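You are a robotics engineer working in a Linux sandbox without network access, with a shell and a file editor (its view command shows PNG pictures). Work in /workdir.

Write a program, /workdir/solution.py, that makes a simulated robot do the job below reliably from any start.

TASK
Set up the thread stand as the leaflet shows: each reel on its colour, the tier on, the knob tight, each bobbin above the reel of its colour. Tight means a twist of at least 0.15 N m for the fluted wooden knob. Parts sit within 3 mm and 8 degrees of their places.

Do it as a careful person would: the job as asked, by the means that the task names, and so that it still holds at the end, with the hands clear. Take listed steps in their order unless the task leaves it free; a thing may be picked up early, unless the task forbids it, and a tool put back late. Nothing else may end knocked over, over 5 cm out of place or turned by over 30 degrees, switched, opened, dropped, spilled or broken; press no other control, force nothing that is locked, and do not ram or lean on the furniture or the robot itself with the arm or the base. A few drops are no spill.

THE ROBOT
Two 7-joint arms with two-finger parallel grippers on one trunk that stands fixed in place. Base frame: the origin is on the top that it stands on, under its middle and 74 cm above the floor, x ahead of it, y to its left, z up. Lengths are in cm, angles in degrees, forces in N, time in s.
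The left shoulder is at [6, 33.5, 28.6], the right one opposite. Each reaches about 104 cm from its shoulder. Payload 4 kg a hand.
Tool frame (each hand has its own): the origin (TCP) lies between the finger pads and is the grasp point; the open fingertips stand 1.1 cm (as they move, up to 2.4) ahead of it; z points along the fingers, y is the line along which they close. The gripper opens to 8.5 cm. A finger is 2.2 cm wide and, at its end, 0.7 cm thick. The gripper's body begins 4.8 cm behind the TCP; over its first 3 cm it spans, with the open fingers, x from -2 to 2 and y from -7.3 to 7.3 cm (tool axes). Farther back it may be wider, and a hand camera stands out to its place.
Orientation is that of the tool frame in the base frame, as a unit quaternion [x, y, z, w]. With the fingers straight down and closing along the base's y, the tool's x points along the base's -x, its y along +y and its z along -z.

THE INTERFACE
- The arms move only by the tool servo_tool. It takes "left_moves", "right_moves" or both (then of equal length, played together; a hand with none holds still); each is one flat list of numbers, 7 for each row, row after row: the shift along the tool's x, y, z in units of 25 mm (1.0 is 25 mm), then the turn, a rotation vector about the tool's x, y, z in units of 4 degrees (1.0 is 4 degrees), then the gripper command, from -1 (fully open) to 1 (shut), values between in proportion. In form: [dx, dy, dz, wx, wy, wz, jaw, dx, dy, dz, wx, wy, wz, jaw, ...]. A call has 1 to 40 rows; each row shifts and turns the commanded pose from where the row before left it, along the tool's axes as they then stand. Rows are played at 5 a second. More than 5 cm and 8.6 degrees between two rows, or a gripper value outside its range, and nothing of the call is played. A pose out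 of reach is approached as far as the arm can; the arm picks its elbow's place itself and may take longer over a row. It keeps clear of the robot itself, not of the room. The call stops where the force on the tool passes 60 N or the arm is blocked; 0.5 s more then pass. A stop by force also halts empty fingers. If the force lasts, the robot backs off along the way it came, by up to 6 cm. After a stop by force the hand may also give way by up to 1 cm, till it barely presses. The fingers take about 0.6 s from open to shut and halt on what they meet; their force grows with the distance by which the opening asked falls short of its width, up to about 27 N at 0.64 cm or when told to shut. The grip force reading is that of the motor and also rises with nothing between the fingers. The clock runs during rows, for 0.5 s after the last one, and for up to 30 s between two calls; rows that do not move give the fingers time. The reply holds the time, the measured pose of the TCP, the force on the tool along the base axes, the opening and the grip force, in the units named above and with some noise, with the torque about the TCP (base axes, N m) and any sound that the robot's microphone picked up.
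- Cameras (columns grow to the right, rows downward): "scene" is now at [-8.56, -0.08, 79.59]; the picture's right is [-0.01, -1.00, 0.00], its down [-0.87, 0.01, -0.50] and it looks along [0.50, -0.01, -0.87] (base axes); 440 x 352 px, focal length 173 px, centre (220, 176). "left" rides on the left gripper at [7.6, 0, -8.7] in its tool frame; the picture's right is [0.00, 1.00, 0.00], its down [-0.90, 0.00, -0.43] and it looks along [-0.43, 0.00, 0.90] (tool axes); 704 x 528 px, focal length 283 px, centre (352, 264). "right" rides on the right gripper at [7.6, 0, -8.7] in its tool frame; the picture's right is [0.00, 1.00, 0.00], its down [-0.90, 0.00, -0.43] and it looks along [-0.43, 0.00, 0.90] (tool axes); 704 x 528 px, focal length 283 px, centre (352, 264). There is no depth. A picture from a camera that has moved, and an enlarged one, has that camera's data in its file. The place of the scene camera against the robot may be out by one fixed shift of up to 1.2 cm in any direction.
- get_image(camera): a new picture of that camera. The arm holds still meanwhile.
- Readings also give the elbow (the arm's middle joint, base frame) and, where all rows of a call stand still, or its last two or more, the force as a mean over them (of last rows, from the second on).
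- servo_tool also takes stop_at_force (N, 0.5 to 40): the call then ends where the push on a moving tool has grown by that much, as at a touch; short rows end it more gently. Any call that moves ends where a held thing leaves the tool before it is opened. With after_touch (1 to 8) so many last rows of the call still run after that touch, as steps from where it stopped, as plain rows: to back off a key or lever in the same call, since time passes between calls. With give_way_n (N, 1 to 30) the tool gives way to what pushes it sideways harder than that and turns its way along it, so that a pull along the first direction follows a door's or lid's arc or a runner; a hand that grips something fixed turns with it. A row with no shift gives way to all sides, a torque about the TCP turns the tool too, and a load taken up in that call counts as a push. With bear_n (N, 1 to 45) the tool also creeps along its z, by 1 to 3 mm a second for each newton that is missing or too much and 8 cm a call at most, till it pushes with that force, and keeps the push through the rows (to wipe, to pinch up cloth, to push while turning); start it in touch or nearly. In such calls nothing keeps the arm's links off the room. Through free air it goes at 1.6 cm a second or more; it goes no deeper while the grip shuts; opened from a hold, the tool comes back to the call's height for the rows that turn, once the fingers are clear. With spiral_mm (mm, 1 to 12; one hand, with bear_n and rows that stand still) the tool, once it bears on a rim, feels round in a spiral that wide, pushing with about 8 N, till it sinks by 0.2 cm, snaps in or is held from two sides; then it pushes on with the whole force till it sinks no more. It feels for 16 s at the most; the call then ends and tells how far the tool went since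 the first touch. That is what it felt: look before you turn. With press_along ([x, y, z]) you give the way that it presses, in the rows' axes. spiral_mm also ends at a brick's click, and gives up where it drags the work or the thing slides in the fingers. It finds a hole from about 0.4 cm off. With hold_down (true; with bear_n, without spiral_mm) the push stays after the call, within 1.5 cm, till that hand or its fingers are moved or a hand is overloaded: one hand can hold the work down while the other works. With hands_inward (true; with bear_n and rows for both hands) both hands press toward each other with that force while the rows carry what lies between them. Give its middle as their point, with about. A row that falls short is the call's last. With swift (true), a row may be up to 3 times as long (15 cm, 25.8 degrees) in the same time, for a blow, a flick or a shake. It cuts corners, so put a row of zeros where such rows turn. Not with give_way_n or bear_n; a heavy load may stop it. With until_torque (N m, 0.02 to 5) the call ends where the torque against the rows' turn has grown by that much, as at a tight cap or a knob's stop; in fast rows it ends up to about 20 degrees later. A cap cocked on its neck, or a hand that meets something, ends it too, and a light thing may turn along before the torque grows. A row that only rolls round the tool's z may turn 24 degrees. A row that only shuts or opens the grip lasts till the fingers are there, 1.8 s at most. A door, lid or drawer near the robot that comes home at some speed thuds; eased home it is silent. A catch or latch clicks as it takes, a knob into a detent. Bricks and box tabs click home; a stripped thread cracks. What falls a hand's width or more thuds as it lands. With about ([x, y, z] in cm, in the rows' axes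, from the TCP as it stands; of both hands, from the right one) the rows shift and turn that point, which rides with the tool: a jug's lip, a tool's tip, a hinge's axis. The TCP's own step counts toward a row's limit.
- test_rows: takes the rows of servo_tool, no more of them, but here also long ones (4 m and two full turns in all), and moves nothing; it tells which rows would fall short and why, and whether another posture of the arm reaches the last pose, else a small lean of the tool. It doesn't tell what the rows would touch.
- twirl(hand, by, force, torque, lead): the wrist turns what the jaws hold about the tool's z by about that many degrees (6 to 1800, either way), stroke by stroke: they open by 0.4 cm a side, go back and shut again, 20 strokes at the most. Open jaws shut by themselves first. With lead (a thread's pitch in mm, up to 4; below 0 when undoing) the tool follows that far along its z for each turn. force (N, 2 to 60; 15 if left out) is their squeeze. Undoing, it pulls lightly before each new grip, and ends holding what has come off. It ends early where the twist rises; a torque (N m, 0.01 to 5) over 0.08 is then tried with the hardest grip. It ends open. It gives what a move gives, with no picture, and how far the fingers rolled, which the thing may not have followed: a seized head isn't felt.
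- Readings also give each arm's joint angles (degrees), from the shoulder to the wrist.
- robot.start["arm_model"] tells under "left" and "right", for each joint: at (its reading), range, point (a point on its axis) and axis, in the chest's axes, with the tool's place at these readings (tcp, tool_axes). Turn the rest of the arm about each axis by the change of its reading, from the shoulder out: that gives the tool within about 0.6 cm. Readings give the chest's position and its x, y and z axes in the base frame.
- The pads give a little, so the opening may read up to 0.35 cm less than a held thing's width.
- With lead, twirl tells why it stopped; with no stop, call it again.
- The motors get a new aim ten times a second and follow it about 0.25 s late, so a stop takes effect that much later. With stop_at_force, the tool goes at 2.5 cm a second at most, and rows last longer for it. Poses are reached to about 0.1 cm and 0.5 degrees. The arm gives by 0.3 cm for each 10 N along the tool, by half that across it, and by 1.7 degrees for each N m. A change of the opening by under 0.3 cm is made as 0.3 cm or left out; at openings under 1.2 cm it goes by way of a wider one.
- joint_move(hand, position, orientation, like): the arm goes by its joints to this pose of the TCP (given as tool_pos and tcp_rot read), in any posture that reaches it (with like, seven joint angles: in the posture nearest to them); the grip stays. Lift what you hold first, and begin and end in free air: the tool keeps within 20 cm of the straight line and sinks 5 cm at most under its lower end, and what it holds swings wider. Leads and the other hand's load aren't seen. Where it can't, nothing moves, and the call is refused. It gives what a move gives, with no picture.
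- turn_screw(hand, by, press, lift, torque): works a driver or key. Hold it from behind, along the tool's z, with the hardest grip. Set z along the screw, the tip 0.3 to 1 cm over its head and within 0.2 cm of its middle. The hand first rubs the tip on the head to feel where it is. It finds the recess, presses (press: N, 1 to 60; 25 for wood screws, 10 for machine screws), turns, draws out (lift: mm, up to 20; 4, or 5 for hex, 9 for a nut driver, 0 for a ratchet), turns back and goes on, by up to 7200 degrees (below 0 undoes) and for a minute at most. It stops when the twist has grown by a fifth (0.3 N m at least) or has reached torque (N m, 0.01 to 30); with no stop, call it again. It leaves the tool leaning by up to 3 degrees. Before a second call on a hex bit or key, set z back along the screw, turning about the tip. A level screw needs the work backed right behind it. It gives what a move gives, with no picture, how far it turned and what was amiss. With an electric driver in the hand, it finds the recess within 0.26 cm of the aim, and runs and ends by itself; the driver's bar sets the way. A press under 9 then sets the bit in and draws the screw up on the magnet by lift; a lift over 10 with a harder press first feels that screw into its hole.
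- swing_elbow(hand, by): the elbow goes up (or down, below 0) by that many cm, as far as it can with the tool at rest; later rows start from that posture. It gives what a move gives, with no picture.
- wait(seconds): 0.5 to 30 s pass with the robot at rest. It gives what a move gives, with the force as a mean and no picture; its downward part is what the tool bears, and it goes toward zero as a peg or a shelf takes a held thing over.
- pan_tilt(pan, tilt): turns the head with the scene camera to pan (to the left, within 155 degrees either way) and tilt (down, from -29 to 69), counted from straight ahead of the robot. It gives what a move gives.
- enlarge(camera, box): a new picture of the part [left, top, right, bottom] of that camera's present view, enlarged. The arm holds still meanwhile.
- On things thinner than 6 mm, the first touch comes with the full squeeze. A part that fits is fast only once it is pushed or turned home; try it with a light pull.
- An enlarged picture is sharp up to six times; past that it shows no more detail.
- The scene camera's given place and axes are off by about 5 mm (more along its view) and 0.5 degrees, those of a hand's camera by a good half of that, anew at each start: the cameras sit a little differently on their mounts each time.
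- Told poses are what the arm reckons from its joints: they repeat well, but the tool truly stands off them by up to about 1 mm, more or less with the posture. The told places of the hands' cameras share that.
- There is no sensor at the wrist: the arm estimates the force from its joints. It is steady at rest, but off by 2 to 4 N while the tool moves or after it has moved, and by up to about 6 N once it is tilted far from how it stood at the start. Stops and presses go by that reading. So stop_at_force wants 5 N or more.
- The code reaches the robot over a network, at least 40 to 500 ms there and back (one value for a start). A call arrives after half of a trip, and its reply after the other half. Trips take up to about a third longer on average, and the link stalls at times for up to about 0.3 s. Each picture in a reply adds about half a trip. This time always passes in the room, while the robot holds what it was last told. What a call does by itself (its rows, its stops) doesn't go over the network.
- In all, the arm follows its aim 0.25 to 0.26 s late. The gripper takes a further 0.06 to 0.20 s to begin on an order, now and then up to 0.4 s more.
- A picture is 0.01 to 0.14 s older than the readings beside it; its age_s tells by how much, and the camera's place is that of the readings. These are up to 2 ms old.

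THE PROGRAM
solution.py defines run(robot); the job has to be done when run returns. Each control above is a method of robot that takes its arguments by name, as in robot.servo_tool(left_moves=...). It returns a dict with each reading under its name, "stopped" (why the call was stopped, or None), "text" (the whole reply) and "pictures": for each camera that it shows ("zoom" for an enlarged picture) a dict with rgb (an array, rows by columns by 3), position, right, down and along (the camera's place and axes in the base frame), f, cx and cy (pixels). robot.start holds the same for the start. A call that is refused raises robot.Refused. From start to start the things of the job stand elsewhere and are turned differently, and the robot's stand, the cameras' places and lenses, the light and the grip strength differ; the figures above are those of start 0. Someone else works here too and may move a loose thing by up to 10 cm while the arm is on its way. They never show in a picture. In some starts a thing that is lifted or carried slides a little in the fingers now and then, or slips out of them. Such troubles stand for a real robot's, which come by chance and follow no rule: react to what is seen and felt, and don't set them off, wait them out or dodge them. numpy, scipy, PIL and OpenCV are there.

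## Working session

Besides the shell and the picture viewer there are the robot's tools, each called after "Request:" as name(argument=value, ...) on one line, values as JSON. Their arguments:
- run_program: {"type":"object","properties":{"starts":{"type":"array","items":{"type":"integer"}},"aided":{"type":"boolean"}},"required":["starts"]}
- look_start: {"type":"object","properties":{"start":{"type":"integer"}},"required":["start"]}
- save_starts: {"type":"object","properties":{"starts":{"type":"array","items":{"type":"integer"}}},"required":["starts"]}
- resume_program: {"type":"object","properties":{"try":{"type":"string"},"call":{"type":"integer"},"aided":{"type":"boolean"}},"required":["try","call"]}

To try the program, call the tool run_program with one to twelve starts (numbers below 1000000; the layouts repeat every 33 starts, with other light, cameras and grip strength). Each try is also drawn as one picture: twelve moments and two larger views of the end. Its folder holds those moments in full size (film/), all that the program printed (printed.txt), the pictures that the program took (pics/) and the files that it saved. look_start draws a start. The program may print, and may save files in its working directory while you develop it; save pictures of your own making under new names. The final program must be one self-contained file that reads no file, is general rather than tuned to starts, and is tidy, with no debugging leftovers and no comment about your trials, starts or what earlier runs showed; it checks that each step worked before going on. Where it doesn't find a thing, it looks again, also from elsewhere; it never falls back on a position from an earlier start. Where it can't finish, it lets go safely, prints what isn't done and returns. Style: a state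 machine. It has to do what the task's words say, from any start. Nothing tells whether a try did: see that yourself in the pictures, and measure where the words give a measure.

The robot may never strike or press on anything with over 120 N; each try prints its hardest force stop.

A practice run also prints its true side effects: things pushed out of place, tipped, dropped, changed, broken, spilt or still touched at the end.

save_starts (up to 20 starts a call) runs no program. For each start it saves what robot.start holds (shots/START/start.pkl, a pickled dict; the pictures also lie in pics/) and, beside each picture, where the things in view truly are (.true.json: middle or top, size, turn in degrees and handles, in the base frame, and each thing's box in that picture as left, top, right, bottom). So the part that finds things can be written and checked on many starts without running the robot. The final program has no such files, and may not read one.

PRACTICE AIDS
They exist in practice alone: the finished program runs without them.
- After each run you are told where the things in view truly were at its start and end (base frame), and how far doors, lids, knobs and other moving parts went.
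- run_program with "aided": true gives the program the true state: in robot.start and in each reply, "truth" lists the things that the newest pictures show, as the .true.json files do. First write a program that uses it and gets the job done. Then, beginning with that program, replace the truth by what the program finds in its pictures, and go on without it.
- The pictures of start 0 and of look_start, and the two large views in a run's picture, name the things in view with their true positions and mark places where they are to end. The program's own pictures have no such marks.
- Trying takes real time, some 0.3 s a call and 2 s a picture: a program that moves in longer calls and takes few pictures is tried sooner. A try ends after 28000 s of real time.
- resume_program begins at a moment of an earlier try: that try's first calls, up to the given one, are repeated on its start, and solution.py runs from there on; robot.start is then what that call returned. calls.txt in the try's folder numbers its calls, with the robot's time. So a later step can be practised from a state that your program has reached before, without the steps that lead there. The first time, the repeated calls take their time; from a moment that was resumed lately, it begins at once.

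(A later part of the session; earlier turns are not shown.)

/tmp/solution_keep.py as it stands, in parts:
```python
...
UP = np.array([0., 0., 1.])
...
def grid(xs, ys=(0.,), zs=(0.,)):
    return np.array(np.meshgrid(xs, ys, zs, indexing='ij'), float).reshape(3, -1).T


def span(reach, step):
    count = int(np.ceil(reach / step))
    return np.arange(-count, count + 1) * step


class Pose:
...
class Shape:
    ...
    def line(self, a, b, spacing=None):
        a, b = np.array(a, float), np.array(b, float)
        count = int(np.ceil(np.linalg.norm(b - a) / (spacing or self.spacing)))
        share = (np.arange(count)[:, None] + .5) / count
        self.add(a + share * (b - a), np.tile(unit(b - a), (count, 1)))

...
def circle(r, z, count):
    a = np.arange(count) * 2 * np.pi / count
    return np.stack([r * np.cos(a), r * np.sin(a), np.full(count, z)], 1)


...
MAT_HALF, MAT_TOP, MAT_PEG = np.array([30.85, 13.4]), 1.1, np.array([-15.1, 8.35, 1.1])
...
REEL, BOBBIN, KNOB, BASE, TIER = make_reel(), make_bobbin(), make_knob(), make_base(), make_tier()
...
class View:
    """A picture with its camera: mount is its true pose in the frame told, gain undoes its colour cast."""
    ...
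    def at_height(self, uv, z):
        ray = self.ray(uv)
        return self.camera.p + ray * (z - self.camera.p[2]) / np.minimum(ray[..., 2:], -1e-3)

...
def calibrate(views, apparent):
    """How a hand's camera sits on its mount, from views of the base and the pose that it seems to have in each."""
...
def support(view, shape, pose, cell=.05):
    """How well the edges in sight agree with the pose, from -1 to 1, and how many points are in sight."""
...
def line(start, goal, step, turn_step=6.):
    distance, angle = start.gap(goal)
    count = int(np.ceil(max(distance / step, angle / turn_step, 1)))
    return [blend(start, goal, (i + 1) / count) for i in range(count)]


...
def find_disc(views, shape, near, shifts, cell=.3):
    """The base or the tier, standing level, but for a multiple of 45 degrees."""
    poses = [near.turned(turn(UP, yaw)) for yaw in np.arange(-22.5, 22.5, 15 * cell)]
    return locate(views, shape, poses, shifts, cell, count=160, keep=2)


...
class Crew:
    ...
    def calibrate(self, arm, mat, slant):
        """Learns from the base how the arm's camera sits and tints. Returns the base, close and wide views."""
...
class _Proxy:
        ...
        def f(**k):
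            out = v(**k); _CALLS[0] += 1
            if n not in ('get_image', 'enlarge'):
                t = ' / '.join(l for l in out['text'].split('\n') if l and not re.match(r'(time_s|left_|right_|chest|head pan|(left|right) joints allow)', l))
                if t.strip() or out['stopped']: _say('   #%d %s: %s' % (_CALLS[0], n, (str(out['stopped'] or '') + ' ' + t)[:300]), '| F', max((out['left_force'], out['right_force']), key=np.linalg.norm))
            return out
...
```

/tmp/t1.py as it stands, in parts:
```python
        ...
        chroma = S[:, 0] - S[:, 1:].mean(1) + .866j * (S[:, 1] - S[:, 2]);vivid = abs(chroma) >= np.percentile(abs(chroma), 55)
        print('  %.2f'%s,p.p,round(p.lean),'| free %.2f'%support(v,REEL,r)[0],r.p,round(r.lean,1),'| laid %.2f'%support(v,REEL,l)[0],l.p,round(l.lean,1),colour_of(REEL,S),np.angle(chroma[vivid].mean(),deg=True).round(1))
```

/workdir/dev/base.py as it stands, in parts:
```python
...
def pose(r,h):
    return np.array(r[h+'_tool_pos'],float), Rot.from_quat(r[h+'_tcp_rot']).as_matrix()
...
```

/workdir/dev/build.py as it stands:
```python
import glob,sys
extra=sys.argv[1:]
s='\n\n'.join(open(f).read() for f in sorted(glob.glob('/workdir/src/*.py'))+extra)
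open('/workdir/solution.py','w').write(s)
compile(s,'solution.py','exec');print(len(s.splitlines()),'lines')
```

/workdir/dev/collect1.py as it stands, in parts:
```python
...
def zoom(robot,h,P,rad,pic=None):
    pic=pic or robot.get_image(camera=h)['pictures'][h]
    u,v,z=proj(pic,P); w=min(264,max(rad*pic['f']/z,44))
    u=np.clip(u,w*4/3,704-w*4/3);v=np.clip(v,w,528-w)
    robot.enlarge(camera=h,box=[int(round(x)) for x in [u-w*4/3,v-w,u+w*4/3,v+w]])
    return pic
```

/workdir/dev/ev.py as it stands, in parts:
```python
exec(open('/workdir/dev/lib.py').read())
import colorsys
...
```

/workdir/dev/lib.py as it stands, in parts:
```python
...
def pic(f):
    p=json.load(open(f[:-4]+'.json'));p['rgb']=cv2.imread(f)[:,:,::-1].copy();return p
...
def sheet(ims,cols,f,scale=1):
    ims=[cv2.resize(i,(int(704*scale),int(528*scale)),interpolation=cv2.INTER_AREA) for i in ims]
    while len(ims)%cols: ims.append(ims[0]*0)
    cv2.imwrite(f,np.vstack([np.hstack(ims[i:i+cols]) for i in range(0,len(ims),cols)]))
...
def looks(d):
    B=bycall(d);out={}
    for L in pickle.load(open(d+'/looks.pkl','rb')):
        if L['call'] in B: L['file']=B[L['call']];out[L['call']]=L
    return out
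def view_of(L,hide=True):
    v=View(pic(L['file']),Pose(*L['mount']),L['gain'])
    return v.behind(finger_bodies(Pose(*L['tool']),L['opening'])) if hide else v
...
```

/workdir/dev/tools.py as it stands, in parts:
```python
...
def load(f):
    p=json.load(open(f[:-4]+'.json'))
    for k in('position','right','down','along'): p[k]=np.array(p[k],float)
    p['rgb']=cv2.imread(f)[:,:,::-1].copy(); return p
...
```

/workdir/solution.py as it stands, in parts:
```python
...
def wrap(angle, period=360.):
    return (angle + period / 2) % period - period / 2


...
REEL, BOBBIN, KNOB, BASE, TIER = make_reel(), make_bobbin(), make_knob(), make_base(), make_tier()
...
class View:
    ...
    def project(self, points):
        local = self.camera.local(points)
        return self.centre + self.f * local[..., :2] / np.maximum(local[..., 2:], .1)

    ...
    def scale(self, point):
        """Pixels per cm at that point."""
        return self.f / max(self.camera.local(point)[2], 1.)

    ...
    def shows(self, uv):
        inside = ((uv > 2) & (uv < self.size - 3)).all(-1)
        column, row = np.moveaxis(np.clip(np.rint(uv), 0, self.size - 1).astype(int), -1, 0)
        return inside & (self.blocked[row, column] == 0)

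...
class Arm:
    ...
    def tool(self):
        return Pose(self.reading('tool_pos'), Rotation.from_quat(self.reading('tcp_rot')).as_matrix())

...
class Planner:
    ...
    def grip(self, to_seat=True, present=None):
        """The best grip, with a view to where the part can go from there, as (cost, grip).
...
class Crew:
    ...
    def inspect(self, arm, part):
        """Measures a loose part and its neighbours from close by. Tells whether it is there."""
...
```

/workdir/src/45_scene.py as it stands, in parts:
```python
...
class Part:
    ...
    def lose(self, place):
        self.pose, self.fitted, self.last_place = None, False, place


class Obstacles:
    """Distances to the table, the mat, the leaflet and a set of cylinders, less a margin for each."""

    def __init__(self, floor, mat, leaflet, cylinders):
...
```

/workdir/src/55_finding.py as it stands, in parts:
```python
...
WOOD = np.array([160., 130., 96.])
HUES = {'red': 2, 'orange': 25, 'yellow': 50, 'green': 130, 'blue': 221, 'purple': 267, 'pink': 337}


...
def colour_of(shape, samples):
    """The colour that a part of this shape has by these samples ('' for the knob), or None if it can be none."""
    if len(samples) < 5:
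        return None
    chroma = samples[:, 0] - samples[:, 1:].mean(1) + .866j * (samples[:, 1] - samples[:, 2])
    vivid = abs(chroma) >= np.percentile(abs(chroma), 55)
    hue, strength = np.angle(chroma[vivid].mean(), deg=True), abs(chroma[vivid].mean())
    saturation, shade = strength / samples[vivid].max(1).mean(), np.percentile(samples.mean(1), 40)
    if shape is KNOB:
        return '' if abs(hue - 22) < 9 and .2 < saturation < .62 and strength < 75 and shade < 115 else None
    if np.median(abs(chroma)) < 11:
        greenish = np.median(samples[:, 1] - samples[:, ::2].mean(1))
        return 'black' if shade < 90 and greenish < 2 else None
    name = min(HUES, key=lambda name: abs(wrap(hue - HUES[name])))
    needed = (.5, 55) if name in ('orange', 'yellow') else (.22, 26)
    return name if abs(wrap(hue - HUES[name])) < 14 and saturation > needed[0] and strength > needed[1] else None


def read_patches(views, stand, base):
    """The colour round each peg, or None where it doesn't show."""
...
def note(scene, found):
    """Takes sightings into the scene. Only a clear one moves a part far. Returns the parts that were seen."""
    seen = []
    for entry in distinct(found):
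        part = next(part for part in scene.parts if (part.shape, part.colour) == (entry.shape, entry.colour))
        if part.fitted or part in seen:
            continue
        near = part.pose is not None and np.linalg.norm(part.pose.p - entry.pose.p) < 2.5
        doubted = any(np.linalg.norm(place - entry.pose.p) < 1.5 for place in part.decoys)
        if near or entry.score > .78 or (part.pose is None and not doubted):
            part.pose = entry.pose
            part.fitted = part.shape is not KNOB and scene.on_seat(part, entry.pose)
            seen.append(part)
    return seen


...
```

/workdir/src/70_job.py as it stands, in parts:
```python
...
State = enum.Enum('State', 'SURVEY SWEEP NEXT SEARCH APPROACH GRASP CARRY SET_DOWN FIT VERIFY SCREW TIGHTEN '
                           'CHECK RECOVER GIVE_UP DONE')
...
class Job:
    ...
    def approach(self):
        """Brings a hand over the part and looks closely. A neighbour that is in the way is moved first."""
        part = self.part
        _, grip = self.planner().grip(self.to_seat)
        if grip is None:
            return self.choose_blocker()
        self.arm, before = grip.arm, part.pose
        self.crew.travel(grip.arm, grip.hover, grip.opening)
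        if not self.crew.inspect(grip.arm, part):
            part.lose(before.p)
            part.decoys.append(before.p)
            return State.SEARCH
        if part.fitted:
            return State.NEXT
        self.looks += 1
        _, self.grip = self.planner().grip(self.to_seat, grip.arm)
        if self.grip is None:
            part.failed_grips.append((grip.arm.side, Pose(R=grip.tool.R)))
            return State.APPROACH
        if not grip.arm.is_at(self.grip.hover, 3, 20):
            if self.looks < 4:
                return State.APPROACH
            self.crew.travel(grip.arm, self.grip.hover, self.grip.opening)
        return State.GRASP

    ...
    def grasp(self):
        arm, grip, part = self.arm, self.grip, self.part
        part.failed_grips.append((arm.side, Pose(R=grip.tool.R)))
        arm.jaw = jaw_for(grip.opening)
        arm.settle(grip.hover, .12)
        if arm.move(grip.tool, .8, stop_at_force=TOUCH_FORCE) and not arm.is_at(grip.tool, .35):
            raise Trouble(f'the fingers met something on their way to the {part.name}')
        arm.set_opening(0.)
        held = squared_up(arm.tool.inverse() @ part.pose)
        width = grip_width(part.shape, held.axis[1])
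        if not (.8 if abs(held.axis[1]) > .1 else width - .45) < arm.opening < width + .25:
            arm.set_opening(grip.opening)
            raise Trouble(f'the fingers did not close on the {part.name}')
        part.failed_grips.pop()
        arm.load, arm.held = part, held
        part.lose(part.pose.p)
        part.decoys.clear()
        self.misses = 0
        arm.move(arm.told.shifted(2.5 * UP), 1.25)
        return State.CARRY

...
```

```bash
cd /workdir && cat src/60_planning.py
```

```text
# ------------------------------------------------------------------ planning


@dataclass(frozen=True)
class Handling:
    """How a kind of part is held, set down and fitted."""
    width: float      # between the pads
    hold: float       # where on its axis the pads go
    bites: tuple      # how far the fingertips go past that point
    fall: float       # how far it may fall when it is let go
    entry: float      # how far it slides down from the tip of its peg to its seat


HANDLING = {
    REEL: Handling(2.68, 1., (.7, .35), .15, PEG_TOP - BASE_TOP),
    BOBBIN: Handling(2.05, .25, (.6, .3), .45, PIN_TOP - TIER_DISC),
    KNOB: Handling(3.3, .2, (.7, .35), .15, STUD_TOP - SHOULDER - HUB_TOP),
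    TIER: Handling(3.2, 1.75, (.65, .3), .15, STUD_TOP - SHOULDER),
}
TWO_ENDED = REEL, BOBBIN
SEAT_GAP, FREE_GAP, LIFT = .28, .6, 5.8
LYING_COST = 4.


@dataclass
class Grip:
    arm: Arm
    tool: Pose
    opening: float

    @property
    def hover(self):
        return self.tool.shifted(1.5 * UP - 5.5 * self.tool.axis)


def grip_width(shape, skew):
    """How wide a part is between the pads; skew is the cosine between its axis and their closing line."""
    return HANDLING[shape].width * np.sqrt(max(1 - skew ** 2, 0)) + (shape.top - shape.bottom) * abs(skew)


def skew_cost(shape, skew):
    """The pads square a slight skew up. They may also take a part by its ends, and a bobbin anyhow."""
    if abs(skew) < .35:
        return 6 * abs(skew)
    return 2.5 if shape is BOBBIN or abs(skew) > .97 else np.inf


def squared_up(held):
    """The pose that a part takes between the pads as they close."""
    if abs(held.axis[1]) > .35:
        return held
    return Pose(held.p * [1, 0, 1], swing(held.axis, held.axis * [1, 0, 1]) @ held.R)


def lean_cost(shape, lean):
    """The cost of letting a part go at that lean. A bobbin drops flat from a fair lean."""
    lean = min(lean, 180 - lean) if shape in TWO_ENDED else lean
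    if shape is BOBBIN:
        return float(np.interp(lean, (0, 30, 45), (0, 1, LYING_COST + 1)))
    if lean < 4:
        return lean / 10
    return LYING_COST if abs(lean - 90) < 5 else 2 * LYING_COST if lean > 176 else np.inf


def room_cost(room):
    return np.inf if room < 0 else 2 * max(.4 - room, 0)


def way_in(space, start, tool, opening):
    """The cost of the room that the hand has on its straight way from start to the tool's pose."""
    cost = room_cost(space.clearance(tool, opening))
    for share in 1, .1, .25, .45, .7:
        if cost == np.inf or space.clearance(blend(tool, start, share), opening) < max(2 * share - 1.2, 0):
            return np.inf
    return cost if space.strain(start) < 1.06 else np.inf


def cheapest(options, assess):
    """The result with the least cost, as (cost, result). Each option comes with a lower bound of its cost."""
    best = np.inf, None
    for bound, *option in sorted(options, key=first):
        if bound >= best[0]:
            break
        extra, result = assess(*option)
        if bound + extra < best[0]:
            best = bound + extra, result
    return best


def upright_tilts(shape, held):
    """The tool's tilts that bring a held part's axis nearest to upright, each with that end's direction."""
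    for end in (1, -1) if shape in TWO_ENDED else (1,):
        axis = end * held.axis
        yield wrap(180 - np.degrees(np.arctan2(axis[0], axis[2]))), axis


def stances(shape, held, slack=0.):
    """Ways to set a held part down on the origin, heading along x, as (cost, tool), the cheapest first."""
    spheres, found = hand_spheres(round(grip_width(shape, held.axis[1]) + 2 * FREE_GAP, 1)), []
    for tilt in [tilt for tilt, _ in upright_tilts(shape, held) if -60 < tilt < 75] + [*np.arange(-60, 75, 7.5)]:
        R = frame(0, tilt)
        cost = lean_cost(shape, between(R @ held.axis, UP)) + (tilt / 50) ** 2
        if cost < np.inf:
            tool = Pose(shape.drop(R @ held.axis) * UP - R @ held.p, R)
            fall = max(.15 - (tool.apply(spheres[:, :3])[:, 2] - spheres[:, 3]).min(), 0)
            if fall <= HANDLING[shape].fall + slack:
                found.append((cost + 2 * fall, tool.shifted(fall * UP)))
    return sorted(found, key=first)


class Planner:
    """Chooses grips, and places for a part, in the scene as it is known now."""

    def __init__(self, scene, arms, part, without=()):
        self.scene, self.arms, self.part = scene, arms, part
        self.shape, self.handling = part.shape, HANDLING[part.shape]
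        self.spaces = {arm: Space(arm, scene, without=without) for arm in arms}
        self.emptied = {arm: Space(arm, scene, without=[part, *without]) for arm in arms}

    def seating(self, arm, held, keep=None):
        """The tool's pose that puts the held part on its seat, as (cost, tool); keep is a heading to stay near."""
        seat, space, options = self.scene.base @ self.scene.seat(self.part), self.emptied[arm], []
        for tilt, axis in upright_tilts(self.shape, held):
            if abs(axis[1]) > .12 or not (abs(tilt) < 8 if self.shape is KNOB else -25 < tilt < 40):
                continue
            R = swing(frame(0, tilt) @ axis, UP) @ frame(0, tilt)
            shown = Pose(-R @ held.p, R)
            if self.shape is TIER:
                headings = seat.yaw - (shown @ held).yaw + np.arange(0, 360, 90)
            else:
                headings = (seat.yaw if keep is None else keep) + np.arange(0, 360, 11.25)
            for heading in headings:
                tool = Pose(seat.p, turn(UP, heading)) @ shown
                turning = tool.gap(arm.told)[1] / 400 if keep is None else abs(wrap(heading - keep)) / 15
                options.append((space.effort(tool) + (tilt / 25) ** 2 + turning, tool))
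        opening = self.handling.width + 2 * SEAT_GAP
        return cheapest(options, lambda tool: (room_cost(space.clearance(tool, opening)), tool))

    def from_above(self):
        """For each arm that can, how it holds the part on its seat from above, as (cost, arm, tool)."""
        depth = self.handling.hold - max(self.handling.bites) + tip_length(self.handling.width)
        held = Pose((0, 0, depth), frame(0))
        seatings = [(arm, *self.seating(arm, held)) for arm in self.arms]
        return [(cost + arm.parked, arm, tool) for arm, cost, tool in seatings if tool is not None]

    def staging(self, arm, held, start, away=None):
        """The tool's pose that sets the held part down on the mat, in easy reach and with room round it."""
        space, shape = self.emptied[arm], self.shape
        inside = MAT_HALF - shape.radius - (0 if shape is TIER else 2.5)
        spots = self.scene.mat.apply(grid(*(np.linspace(-half, half, int(half) + 1) for half in inside), [MAT_TOP]))
        rooms = space.obstacles.to_things(spots + .5 * UP) - shape.radius
        if away is not None:
            rooms = np.minimum(rooms, np.linalg.norm((spots - away)[:, :2], axis=1) - 6)
        fitters, places = [fitter for _, fitter, _ in self.from_above()] or self.arms, []
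        for spot, room in zip(spots[rooms > .8], rooms[rooms > .8]):
            reach = min(strain_cost(posture(fitter.side, Pose(spot + 3 * UP, frame(fitter.azimuth(spot))))[2])
                        for fitter in fitters)
            cost = np.linalg.norm((spot - start)[:2]) / 25 + .5 * max(4.5 - room, 0) + min(2 * reach, 6)
            places.append((cost, spot))
        opening = grip_width(shape, held.axis[1]) + 2 * FREE_GAP

        def assess(spot, stance):
            tools = [Pose(spot, turn(UP, arm.azimuth(spot) + offset)) @ stance for offset in span(135, 15)]
            return cheapest([(space.effort(tool) + tool.gap(arm.told)[1] / 300, tool) for tool in tools], finish)

        def finish(tool):
            cost = way_in(space, tool.shifted(LIFT * UP), tool, opening)
            return cost + (self.raising(tool @ held) if cost < np.inf else 0), tool

        options = [(cost * (1 + self.part.regrips * (cost >= LYING_COST)) + place, spot, stance)
                   for cost, stance in stances(shape, held, .35)[:6] for place, spot in sorted(places, key=first)[::2]]
        return cheapest(options, assess)

    def raising(self, pose):
        """How hard a part that is left at that pose is to take aslant by its end, as it must be to stand it up."""
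        if abs(pose.lean - 90) > 45:
            return 0.
        options = []
        for arm, end, (side, tilt) in itertools.product(
                self.arms, (1, -1) if self.shape in TWO_ENDED else (1,), ((0, -40), (180, 45))):
            R = frame(bearing(end * pose.axis) + side, tilt)
            tool = Pose(pose.p + end * self.handling.hold * pose.axis - 2 * R[:, 2], R)
            space = self.emptied[arm]
            options.append((space.effort(tool), space, Grip(arm, tool, self.handling.width + 1)))
        cost, _ = cheapest(options, lambda space, grip: (way_in(space, grip.hover, grip.tool, grip.opening), grip))
        return min(cost, 3)

    def attitudes(self, arm):
        """Tool axes with a level closing line, each with the cost of the part's skew to that line."""
        pose = self.part.pose
        headings = [(arm.azimuth(pose.p) + offset, []) for offset in span(150, 15)]
        tilts = [0, -12, -25, 12, 25, 35, 45, 55, 62] + [-35, -45] * (pose.lean > 150)
        if 4 < pose.lean < 176:
            headings += [(bearing(pose.axis) + side, []) for side in (90, 270)]
            headings += [(bearing(pose.axis) + side, [sign * wrap(pose.lean, 180), -52, -45, -38, -31, 30, 40, 50, 68])
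                         for side, sign in ((0, -1), (180, 1))]
        for heading, further in headings:
            cost = skew_cost(self.shape, pose.axis @ towards(heading + 90))
            for tilt in tilts + further if cost < np.inf else []:
                if -55 < tilt < 70:
                    yield cost, frame(heading, tilt)

    def holds(self, R):
        """Poses of the tool with these axes that hold the part, each with a cost."""
        pose, handling = self.part.pose, self.handling
        nearer_end = np.clip(-2 * pose.axis @ R[:, 2], -1, 1) if self.shape in TWO_ENDED else 1
        length = tip_length(grip_width(self.shape, pose.axis @ R[:, 1]))
        for (bite_cost, bite), shift in itertools.product(zip((0, .3), handling.bites), (0, .4, -.4, .7, -.7)):
            point = pose.p + handling.hold * nearer_end * pose.axis
            yield bite_cost + 2 * shift ** 2, Pose(point + R @ [shift, 0, bite - length], R)

    def grip(self, to_seat=True, present=None):
        """The best grip, with a view to where the part can go from there, as (cost, grip).

        With present, an arm that hovers over the part, it keeps to that arm and near to its attitude.
        """
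        pose, outlooks, options = self.part.pose, {}, []

        def outlook(arm, held):
            key = arm, *np.round([*held.p, *held.axis], 1)
            if key not in outlooks:
                staged = 3 + min((cost + .15 * max(between(stance.axis, -UP) - 52, 0)
                                  for cost, stance in stances(self.shape, held)), default=np.inf)
                outlooks[key] = min(self.seating(arm, held)[0] if to_seat else np.inf, staged)
            return outlooks[key]

        def assess(arm, tool):
            space = (self.spaces if self.shape is TIER else self.emptied)[arm]
            width = grip_width(self.shape, pose.axis @ tool.R[:, 1])
            grips = [(cost, Grip(arm, tool, width + 2 * gap)) for cost, gap in ((0, FREE_GAP), (.6, .3))]
            return cheapest(grips, lambda grip: (way_in(space, grip.hover, tool, grip.opening), grip))

        def best_hold(arm, R):
            return cheapest([(cost + outlook(arm, squared_up(tool.inverse() @ pose)), arm, tool)
                             for cost, tool in self.holds(R)], assess)

        for arm in self.arms if present is None else [present]:
            for cost, R in self.attitudes(arm):
                cost += self.spaces[arm].effort(next(self.holds(R))[1]) + (between(R[:, 2], -UP) / 50) ** 2
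                cost += .4 * arm.parked + Pose(R=R).gap(arm.told)[1] / (400 if present is None else 30)
                cost += sum(2 for side, failed in self.part.failed_grips
                            if side == arm.side and Pose(R=R).gap(failed)[1] < 20)
                options.append((cost, arm, R))
        return cheapest(options, best_hold)
```

```bash
cd /workdir && cat > /tmp/t3.py <<'E'
import pickle,numpy as np,cv2
R=pickle.load(open('/tmp/col.pkl','rb'))
np.set_printoptions(precision=2,suppress=True,linewidth=200)
for c in ('red','orange','yellow','green','blue','purple','pink'):
  for sh in ('reel','bobbin'):
    A=np.array([r[6:10] for r in R if r[2]==c and r[3]==sh])
    q=(0,.5,2,10,50,90,98,99.5,100)
    print(c,sh,len(A),'hue',np.percentile(A[:,0],q).round(0),'sat',np.percentile(A[:,1],q))
im=np.full((700,1100,3),255,np.uint8)
for r in R:
    if r[2] in('red','pink','orange'):
        x=int((r[6]+45)*12);y=int(700-r[7]*680)
        col={'red':(0,0,220),'pink':(220,0,220),'orange':(0,150,255)}[r[2]]
        cv2.circle(im,(x,y),3,col,-1 if r[3]=='reel' else 1)
for h in range(-40,45,10): cv2.putText(im,str(h),(int((h+45)*12)-10,690),0,.5,(0,0,0));cv2.line(im,(int((h+45)*12),0),(int((h+45)*12),700),(200,200,200))
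for s in np.arange(.2,1.01,.1): cv2.putText(im,'%.1f'%s,(0,int(700-s*680)),0,.5,(0,0,0));cv2.line(im,(0,int(700-s*680)),(1100,int(700-s*680)),(200,200,200))
cv2.imwrite('/tmp/m.png',im)
E
python /tmp/t3.py; sed -i 's/np.angle(chroma\[vivid\].mean(),deg=True).round(1))/np.angle(chroma[vivid].mean(),deg=True).round(1),(abs(chroma[vivid].mean())\/S[vivid].max(1).mean()).round(2))/' /tmp/t1.py; python /tmp/t1.py | cut -c100-
```

```text
red reel 296 hue [0. 1. 1. 1. 1. 2. 3. 3. 3.] sat [0.6  0.6  0.61 0.64 0.67 0.68 0.7  0.71 0.72]
red bobbin 251 hue [-4. -1.  1.  1.  2.  2.  3.  3.  4.] sat [0.21 0.43 0.54 0.65 0.73 0.76 0.77 0.79 0.8 ]
orange reel 262 hue [20. 21. 21. 22. 23. 24. 25. 25. 25.] sat [0.56 0.57 0.6  0.63 0.66 0.68 0.69 0.71 0.71]
orange bobbin 614 hue [13. 15. 18. 21. 25. 26. 26. 27. 27.] sat [0.23 0.28 0.4  0.58 0.72 0.75 0.76 0.76 0.78]
yellow reel 272 hue [45. 46. 47. 48. 49. 50. 50. 51. 51.] sat [0.57 0.59 0.59 0.6  0.67 0.7  0.71 0.72 0.73]
yellow bobbin 664 hue [44. 45. 47. 48. 49. 50. 51. 51. 51.] sat [0.2  0.25 0.31 0.6  0.72 0.76 0.77 0.78 0.78]
green reel 193 hue [123. 125. 126. 128. 130. 131. 132. 132. 132.] sat [0.34 0.36 0.4  0.45 0.48 0.5  0.5  0.51 0.51]
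green bobbin 618 hue [114. 124. 127. 128. 130. 132. 133. 134. 142.] sat [0.09 0.16 0.26 0.42 0.53 0.55 0.56 0.57 0.57]
blue reel 309 hue [-140. -140. -139. -139. -138. -137. -137. -136. -136.] sat [0.45 0.51 0.53 0.56 0.58 0.6  0.62 0.64 0.64]
blue bobbin 351 hue [-141. -140. -140. -140. -139. -138. -137. -136. -136.] sat [0.39 0.39 0.52 0.57 0.64 0.66 0.67 0.68 0.69]
purple reel 172 hue [-96. -96. -95. -95. -93. -91. -86. -80. -66.] sat [0.23 0.3  0.33 0.4  0.44 0.45 0.46 0.46 0.47]
purple bobbin 984 hue [-108. -105. -100.  -95.  -93.  -90.  -88.  -87.  -87.] sat [0.12 0.14 0.17 0.35 0.46 0.49 0.5  0.51 0.53]
pink reel 366 hue [-27. -27. -26. -26. -23. -19. -14. -13. -12.] sat [0.27 0.27 0.31 0.33 0.34 0.35 0.37 0.38 0.38]
pink bobbin 865 hue [-29. -27. -27. -25. -23. -20. -19. -16. -15.] sat [0.11 0.17 0.24 0.31 0.35 0.36 0.37 0.37 0.38]



 -32.112   2.44 ] 90.0 red -10.0 0.39
 -32.124   2.44 ] 90.0 red -10.0 0.39
 -32.006   2.996] 73.9 red -9.8 0.39

 -32.125   2.44 ] 90.0 red -10.2 0.39
 -32.123   2.44 ] 90.0 red -10.2 0.39
 -32.057   3.012] 73.4 red -10.0 0.39

 -32.13    2.44 ] 90.0 red -9.4 0.39
 -32.122   2.44 ] 90.0 red -9.3 0.39
 -32.039   3.007] 73.6 red -9.6 0.39

 -32.107   2.44 ] 90.0 red -9.6 0.39
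 -32.06    2.44 ] 90.0 red -9.7 0.39
 -32.029   2.979] 74.5 red -9.6 0.39
```

View /tmp/m.png

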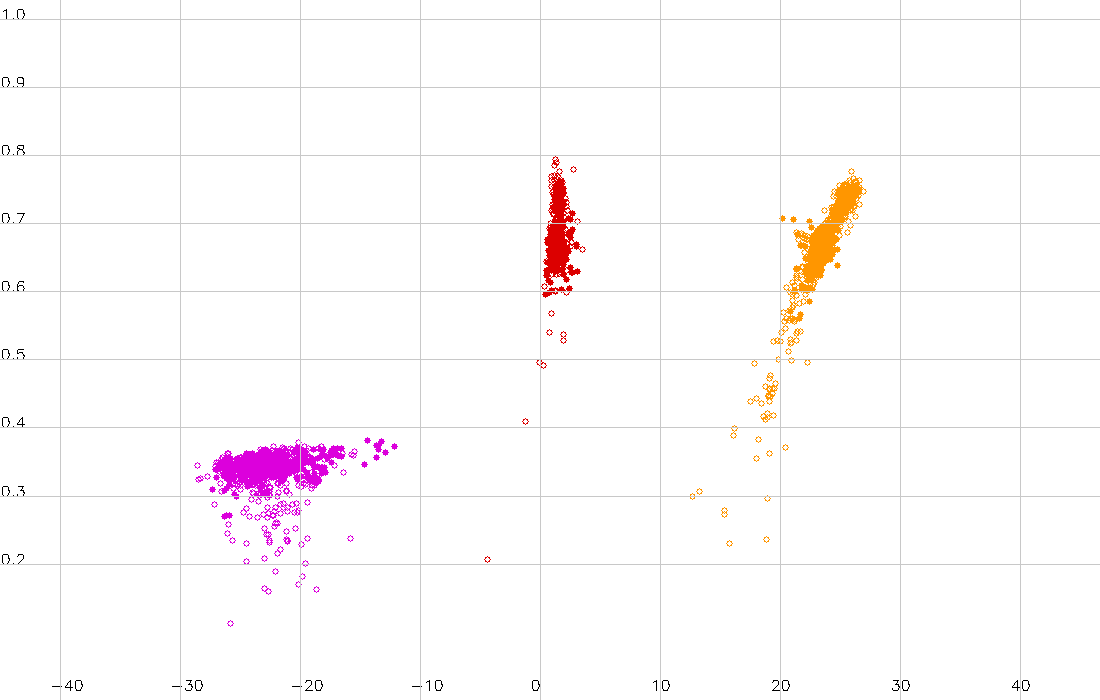

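```bash
cd /workdir && cat > /tmp/t4.py <<'E'
exec(open('/workdir/dev/lib.py').read())
R=pickle.load(open('/tmp/col.pkl','rb'))
sel=sorted([r for r in R if r[2]=='purple' and r[3]=='reel'],key=lambda r:-r[6])[:3]+sorted([r for r in R if r[2]=='pink' and r[3]=='reel'],key=lambda r:-r[6])[:1]+sorted([r for r in R if r[2]=='green' and r[3]=='reel'],key=lambda r:r[6])[:1]+sorted([r for r in R if r[2]=='purple' and r[3]=='bobbin'],key=lambda r:r[6])[:1]
ims=[]
for r in sel:
    print(r[:4],np.round(r[4:10],2))
    im=cv2.imread(looks(r[0])[r[1]]['file']);cv2.putText(im,'%s %s %.0f'%(r[2],r[3],r[6]),(5,30),0,1,(0,255,255),2);ims.append(im)
d='runs/027_start84/pics/'
fs=sorted([f for f in glob.glob(d+'*zoom.png') if int(os.path.basename(f).split('_')[0])<35]);print(fs)
ims+=[cv2.imread(f) for f in fs[:3]]
sheet(ims,3,'/tmp/m.png',.62)
E
python /tmp/t4.py
```

```text
('runs/020_start1', 135, 'purple', 'reel') [ 13.87   0.6  -65.73   0.23  24.98 109.9 ]
('runs/018_start5', 122, 'purple', 'reel') [  9.87   0.88 -82.62   0.4   32.42  80.85]
('runs/021_start18', 259, 'purple', 'reel') [ 62.91   0.86 -84.83   0.35  30.24  85.45]
('runs/023_start37', 120, 'pink', 'reel') [ 15.36   0.82 -12.1    0.37  46.44 124.37]
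('runs/023_start36', 81, 'green', 'reel') [ 60.28   0.92 122.82   0.4   36.06  90.7 ]
('runs/019_start0', 516, 'purple', 'bobbin') [  17.72    0.88 -108.46    0.14   33.96  243.28]
['runs/027_start84/pics/019_zoom.png', 'runs/027_start84/pics/023_zoom.png', 'runs/027_start84/pics/030_zoom.png']
```

View /tmp/m.png

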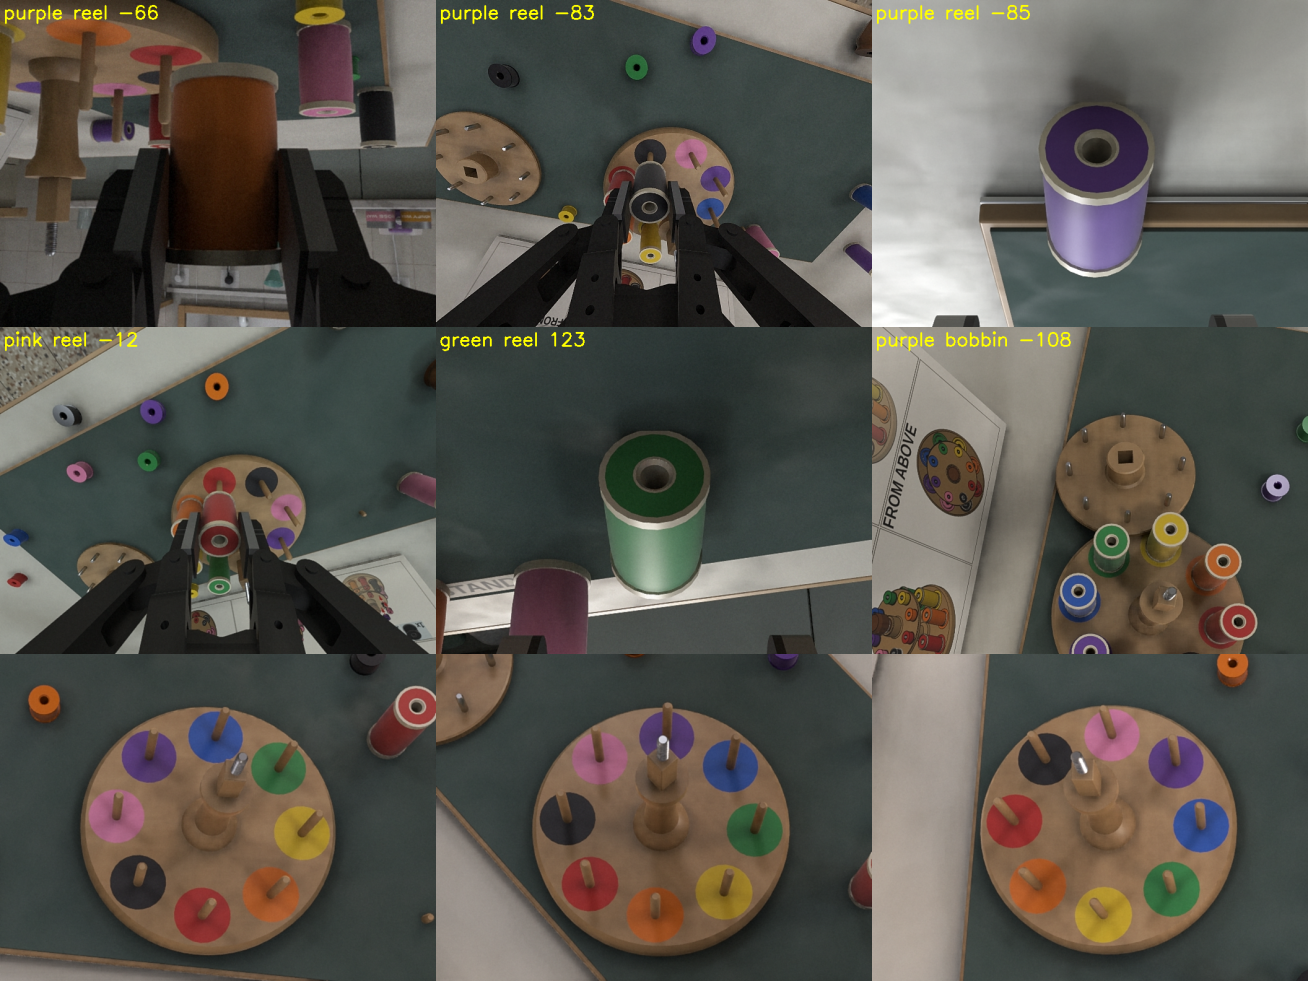

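```bash
cd /workdir && cat > /tmp/t5.py <<'E'
exec(open('/workdir/dev/lib.py').read())
cv2.setNumThreads(1)
import re
def cal(d,fs):
    close=[View(pic(f)) for f in fs]
    v=close[1];base=Pose(v.at_height(v.size/2,MAT_TOP+2)*[1,1,0]+MAT_TOP*UP)
    shifts = grid(span(4, .3), span(4, .3))
    app=[find_disc([view], BASE, base, shifts) for view in close]
    mount, base = calibrate(close, [a[1] for a in app])
    print(d[5:],[os.path.basename(f)[:3] for f in fs],'seed',np.round([a[0] for a in app],2),'sup',np.round([support(view, BASE, base)[0] for view in close],2),mount.p,np.degrees(Rotation.from_matrix(mount.R).as_rotvec()).round(2),base.p[:2].round(2),flush=True)
for d in sys.argv[1:]:
    fs=sorted(glob.glob(d+'/pics/*zoom.png'),key=lambda f:int(os.path.basename(f).split('_')[0]))
    for k in (0,3,6) if d.endswith('84') else (0,3): cal(d,fs[k:k+3])
E
timeout 500 python /tmp/t5.py runs/027_start84 runs/027_start8[35-9] runs/027_start9*
```

```text
027_start84 ['019', '023', '030'] seed [0.8  0.72 0.85] sup [0.9  0.58 0.89] [-0.116 -0.095 -0.397] [ 0.23  0.03 -0.11] [ 63.76 -17.93]
027_start84 ['048', '051', '054'] seed [0.77 0.74 0.81] sup [0.92 0.84 0.91] [-0.12  -0.063 -0.444] [ 0.22  0.01 -0.28] [ 63.71 -17.85]
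027_start84 ['066', '070', '077'] seed [0.57 0.71 0.53] sup [0.92 0.94 0.91] [-0.023  0.073  0.625] [-0.21  0.01  0.03] [ 63.74 -18.15]
027_start83 ['019', '022', '027'] seed [0.8  0.82 0.78] sup [0.92 0.94 0.92] [-0.111 -0.014  0.339] [ 0.   -0.09  0.11] [46.16 -4.74]
027_start83 ['037', '041', '048'] seed [0.9  0.9  0.89] sup [0.92 0.93 0.91] [-0.064 -0.019  0.238] [ 0.02 -0.04  0.05] [46.1  -4.77]
027_start85 ['016', '020', '024'] seed [0.9  0.89 0.86] sup [0.9  0.9  0.91] [ 0.014 -0.13   0.014] [ 0.11 -0.07  0.12] [49.24 14.  ]
027_start85 ['034', '037', '044'] seed [0.91 0.92 0.93] sup [0.91 0.75 0.93] [ 0.072  0.101 -0.075] [-0.07  0.14 -0.16] [49.23 14.01]
027_start86 ['016', '020', '025'] seed [0.92 0.92 0.85] sup [0.93 0.94 0.89] [ 0.036 -0.006  0.198] [ 0.05  0.1  -0.03] [49.28  9.09]
027_start86 ['033', '037', '044'] seed [0.82 0.9  0.86] sup [0.91 0.92 0.91] [-0.025 -0.128  0.237] [ 0.06 -0.18  0.3 ] [49.31  9.09]
027_start87 ['017', '020', '025'] seed [0.94 0.94 0.92] sup [0.95 0.94 0.91] [0.263 0.201 0.135] [-0.16  0.19 -0.13] [44.12  9.03]
027_start87 ['034', '038', '045'] seed [0.91 0.94 0.93] sup [0.92 0.94 0.93] [-0.221 -0.096  0.037] [ 0.   -0.21 -0.01] [44.16  9.  ]
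027_start88 ['018', '021', '026'] seed [0.85 0.89 0.89] sup [0.92 0.93 0.92] [ 0.344 -0.142 -0.288] [0.16 0.2  0.  ] [47.23 -1.94]
027_start88 ['036', '040', '047'] seed [0.89 0.88 0.89] sup [0.89 0.9  0.9 ] [-0.275  0.257 -0.052] [-0.13 -0.27  0.07] [47.38 -2.07]
027_start89 ['019', '024', '029'] seed [0.88 0.93 0.89] sup [0.91 0.93 0.9 ] [-0.177  0.234  0.107] [-0.15  0.01 -0.28] [49.19 -6.15]
027_start89 ['038', '042', '049'] seed [0.86 0.86 0.88] sup [0.9  0.91 0.87] [ 0.037 -0.289 -0.353] [0.27 0.   0.09] [49.21 -6.21]
027_start90 ['017', '020', '025'] seed [0.87 0.88 0.88] sup [0.93 0.95 0.93] [ 0.127  0.107 -0.284] [-0.08  0.14 -0.11] [49.01  4.04]
027_start90 ['034', '038', '046'] seed [0.87 0.93 0.88] sup [0.91 0.93 0.92] [ 0.062 -0.254 -0.244] [ 0.21 -0.09  0.14] [49.43  3.95]
027_start92 ['019', '024', '028'] seed [0.74 0.75 0.73] sup [0.94 0.94 0.92] [ 0.248 -0.015  0.468] [-0.08  0.19 -0.11] [49.3  -5.96]
027_start92 ['037', '041', '048'] seed [0.89 0.91 0.87] sup [0.9  0.92 0.88] [ 0.087 -0.079 -0.225] [ 0.01 -0.06  0.12] [49.25 -5.87]
027_start93 ['018', '020', '023'] seed [0.91 0.91 0.91] sup [0.91 0.91 0.92] [ 0.066 -0.021  0.107] [ 0.08  0.04 -0.11] [ 63.94 -19.11]
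027_start93 ['034', '038', '045'] seed [0.84 0.91 0.82] sup [0.91 0.94 0.93] [ 0.112 -0.283  0.271] [0.13 0.17 0.01] [ 63.92 -19.2 ]
027_start94 ['019', '024', '029'] seed [0.92 0.92 0.9 ] sup [0.92 0.89 0.91] [0.188 0.082 0.052] [-0.08 -0.03  0.17] [49.16 -6.1 ]
027_start94 ['039', '043', '050'] seed [0.9  0.93 0.9 ] sup [0.91 0.93 0.9 ] [ 0.    -0.098  0.038] [ 0.12 -0.12  0.19] [49.1  -6.02]
027_start95 ['017', '020', '025'] seed [0.82 0.84 0.83] sup [0.92 0.94 0.93] [ 0.049 -0.078  0.318] [-0.07 -0.01 -0.  ] [47.8   1.47]
027_start95 ['035', '039', '047'] seed [0.87 0.82 0.74] sup [0.9  0.93 0.92] [-0.338 -0.063 -0.309] [ 0.15 -0.24 -0.34] [47.82  1.47]
```

```bash
cd /workdir && cp solution.py /tmp/solution_027.py && grep -n "HUES\|decoys" src/*.py && python - <<'E'
def sub(f,a,b):
    s=open(f).read(); assert s.count(a)==1,(f,a,s.count(a)); open(f,'w').write(s.replace(a,b))
F='src/55_finding.py'
sub(F,"""HUES = {'red': 2, 'orange': 25, 'yellow': 50, 'green': 130, 'blue': 221, 'purple': 267, 'pink': 337}
""","""Tint = collections.namedtuple('Tint', 'hue spread saturation')
TINTS = {'red': Tint(2, 14, .68), 'orange': Tint(25, 14, .68), 'yellow': Tint(50, 14, .68), 'green': Tint(128, 16, .5),
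         'blue': Tint(221, 14, .6), 'purple': Tint(271, 20, .45), 'pink': Tint(340, 17, .35)}
""")
sub(F,"""    name = min(HUES, key=lambda name: abs(wrap(hue - HUES[name])))
    needed = (.5, 55) if name in ('orange', 'yellow') else (.22, 26)
    return name if abs(wrap(hue - HUES[name])) < 14 and saturation > needed[0] and strength > needed[1] else None
""","""    name = min(TINTS, key=lambda name: abs(wrap(hue - TINTS[name].hue)) + 30 * abs(saturation - TINTS[name].saturation))
    needed = (.5, 55) if name in ('orange', 'yellow') else (.22, 26)
    alike = abs(wrap(hue - TINTS[name].hue)) < TINTS[name].spread
    return name if alike and saturation > needed[0] and strength > needed[1] else None
""")
sub(F,"""        doubted = any(np.linalg.norm(place - entry.pose.p) < 1.5 for place in part.decoys)
        if near or entry.score > .78 or (part.pose is None and not doubted):
""","""        if near or entry.score > .78 or (part.pose is None and not part.doubted_at(entry.pose.p)):
""")
sub('src/45_scene.py',"""        self.pose, self.fitted, self.last_place = None, False, place
""","""        self.pose, self.fitted, self.last_place = None, False, place

    def doubted_at(self, place):
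        \"\"\"Whether a close look has already failed to show the part there.\"\"\"
        return any(np.linalg.norm(decoy - place) < 1.5 for decoy in self.decoys)
""")
sub('src/70_job.py',"""        if not self.crew.inspect(grip.arm, part):
            part.lose(before.p)
""","""        if not self.crew.inspect(grip.arm, part):
            if part.doubted_at(before.p):
                part.avoid(grip)
            part.lose(before.p)
""")
sub('src/70_job.py',"""            part.failed_grips.append((grip.arm.side, Pose(R=grip.tool.R)))
            return State.APPROACH
""","""            part.avoid(grip)
            return State.APPROACH
""")
sub('src/70_job.py',"""        part.failed_grips.append((arm.side, Pose(R=grip.tool.R)))
""","""        part.avoid(grip)
""")
sub('src/45_scene.py',"""    def doubted_at(self, place):""","""    def avoid(self, grip):
        \"\"\"Has the next grip come from another side, if there is one.\"\"\"
        self.failed_grips.append((grip.arm.side, Pose(R=grip.tool.R)))

    def doubted_at(self, place):""")
E
python dev/build.py && awk 'length>120' solution.py | wc -l && cat > /tmp/t6.py <<'E'
exec(open('/workdir/dev/lib.py').read())
old={};exec(open('/tmp/solution_027.py').read(),old)
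R=pickle.load(open('/tmp/col.pkl','rb'));C=collections.Counter()
for r in R:
    a,b=old['colour_of'](old['REEL'],r[-1]),colour_of(REEL,r[-1])
    C[(r[2],a,b)]+=1
for k,n in sorted(C.items(),key=str):
    if k[1]!=k[0] or k[2]!=k[0]: print(k,n)
print(sum(n for k,n in C.items() if k[0]==k[2]),len(R))
E
python /tmp/t6.py; python /tmp/t1.py | cut -c100-
```

```text
src/45_scene.py:16:    decoys: list = field(default_factory=list)
src/55_finding.py:51:HUES = {'red': 2, 'orange': 25, 'yellow': 50, 'green': 130, 'blue': 221, 'purple': 267, 'pink': 337}
src/55_finding.py:72:    name = min(HUES, key=lambda name: abs(wrap(hue - HUES[name])))
src/55_finding.py:74:    return name if abs(wrap(hue - HUES[name])) < 14 and saturation > needed[0] and strength > needed[1] else None
src/55_finding.py:247:        doubted = any(np.linalg.norm(place - entry.pose.p) < 1.5 for place in part.decoys)
src/70_job.py:84:            part.decoys.append(before.p)
src/70_job.py:126:        part.decoys.clear()
2130 lines
0
('green', None, 'green') 1
('green', None, None) 9
('orange', 'red', 'red') 2
('orange', None, None) 35
('pink', None, None) 11
('purple', None, None) 38
('red', None, None) 1
('yellow', None, None) 47
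6074 6217



 -32.112   2.44 ] 90.0 pink -10.0 0.39
 -32.124   2.44 ] 90.0 pink -10.0 0.39
 -32.006   2.996] 73.9 pink -9.8 0.39

 -32.125   2.44 ] 90.0 pink -10.2 0.39
 -32.123   2.44 ] 90.0 pink -10.2 0.39
 -32.057   3.012] 73.4 pink -10.0 0.39

 -32.13    2.44 ] 90.0 pink -9.4 0.39
 -32.122   2.44 ] 90.0 pink -9.3 0.39
 -32.039   3.007] 73.6 pink -9.6 0.39

 -32.107   2.44 ] 90.0 pink -9.6 0.39
 -32.06    2.44 ] 90.0 pink -9.7 0.39
 -32.029   2.979] 74.5 pink -9.6 0.39
```

```bash
cd /workdir && python - <<'E'
def sub(f,a,b):
    s=open(f).read(); assert s.count(a)==1,(f,a,s.count(a)); open(f,'w').write(s.replace(a,b))
F='src/55_finding.py'
sub(F,"""Tint = collections.namedtuple('Tint', 'hue spread saturation')
TINTS = {'red': Tint(2, 14, .68), 'orange': Tint(25, 14, .68), 'yellow': Tint(50, 14, .68), 'green': Tint(128, 16, .5),
         'blue': Tint(221, 14, .6), 'purple': Tint(271, 20, .45), 'pink': Tint(340, 17, .35)}
""","""Tint = collections.namedtuple('Tint', 'name hue spread saturation least_saturation least_strength')
TINTS = (Tint('red', 2, 14, .68, .36, 26), Tint('orange', 25, 14, .68, .5, 55), Tint('yellow', 50, 14, .68, .5, 55),
         Tint('green', 128, 16, .5, .22, 26), Tint('blue', 221, 14, .6, .22, 26), Tint('purple', 271, 20, .45, .22, 26),
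         Tint('pink', 340, 17, .35, .22, 26))
""")
sub(F,"""    name = min(TINTS, key=lambda name: abs(wrap(hue - TINTS[name].hue)) + 30 * abs(saturation - TINTS[name].saturation))
    needed = (.5, 55) if name in ('orange', 'yellow') else (.22, 26)
    alike = abs(wrap(hue - TINTS[name].hue)) < TINTS[name].spread
    return name if alike and saturation > needed[0] and strength > needed[1] else None
""","""    tint = min(TINTS, key=lambda tint: abs(wrap(hue - tint.hue)) + 30 * abs(saturation - tint.saturation))
    clear = saturation > tint.least_saturation and strength > tint.least_strength
    return tint.name if clear and abs(wrap(hue - tint.hue)) < tint.spread else None
""")
E
python dev/build.py && awk 'length>120' solution.py | wc -l && python /tmp/t6.py && cat > /tmp/t7.py <<'E'
exec(open('/workdir/dev/lib.py').read())
cv2.setNumThreads(1)
old={};exec(open('/tmp/solution_027.py').read(),old)
from multiprocessing import Pool
def job(d):
    out=[]
    try: L=looks(d);saves=pickle.load(open(d+'/saves.pkl','rb'))
    except Exception: return out
    if not saves: return out
    S=saves[0];base=Pose(*S['base'])
    for c,l in L.items():
        if c>S['call']: break
        e=S['arms'][l['side']=='right'];l=dict(l,mount=e['mount'],gain=e['gain']);v=view_of(l)
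        if v.scale(base.p)<20 or not v.shows(v.project(base.p)): continue
        out.append((d,c,S['patches'],old['read_patches']([v],BASE,base),read_patches([v],BASE,base)))
    return out
if __name__=='__main__':
    with Pool(2) as p: R=sum(p.map(job,[f[:-10] for f in sorted(glob.glob('runs/*/looks.pkl'))]),[])
    C=collections.Counter((t,a,b) for _,_,T,A,B in R for t,a,b in zip(T,A,B))
    for k,n in sorted(C.items(),key=str): print(k,n)
E
timeout 500 python /tmp/t7.py
```

```text
2130 lines
0
('green', None, 'green') 1
('green', None, None) 9
('orange', 'red', None) 2
('orange', None, None) 35
('pink', None, None) 11
('purple', None, None) 38
('red', None, None) 1
('yellow', None, None) 47
6074 6217
('black', 'black', 'black') 348
('blue', 'blue', 'blue') 348
('green', 'green', 'green') 345
('green', None, None) 3
('orange', 'orange', 'orange') 348
('pink', 'pink', 'pink') 348
('purple', 'purple', 'purple') 345
('purple', None, None) 3
('red', 'red', 'red') 348
('yellow', 'yellow', 'yellow') 348
```

```bash
cd /workdir && cat > dev/ends.py <<'E'
import sys,glob,os,cv2,numpy as np
ims=[]
for d in sorted(glob.glob('/workdir/runs/%s_start*'%sys.argv[1]),key=lambda d:int(d.split('start')[1])):
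    f=max(glob.glob(d+'/pics/*zoom.png'),key=lambda f:int(os.path.basename(f).split('_')[0]))
    im=cv2.resize(cv2.imread(f)[:,70:634],(376,352),interpolation=cv2.INTER_AREA);cv2.putText(im,d.split('start')[1],(5,28),0,.9,(0,255,255),2);ims.append(im)
while len(ims)%4: ims.append(ims[0]*0)
cv2.imwrite('/tmp/ends.png',np.vstack([np.hstack(ims[i:i+4]) for i in range(0,len(ims),4)]))
E
python dev/ends.py 027; md5sum solution.py
```

```text
503d751cb1efa32e8ef6d121c7bfee24  solution.py
```

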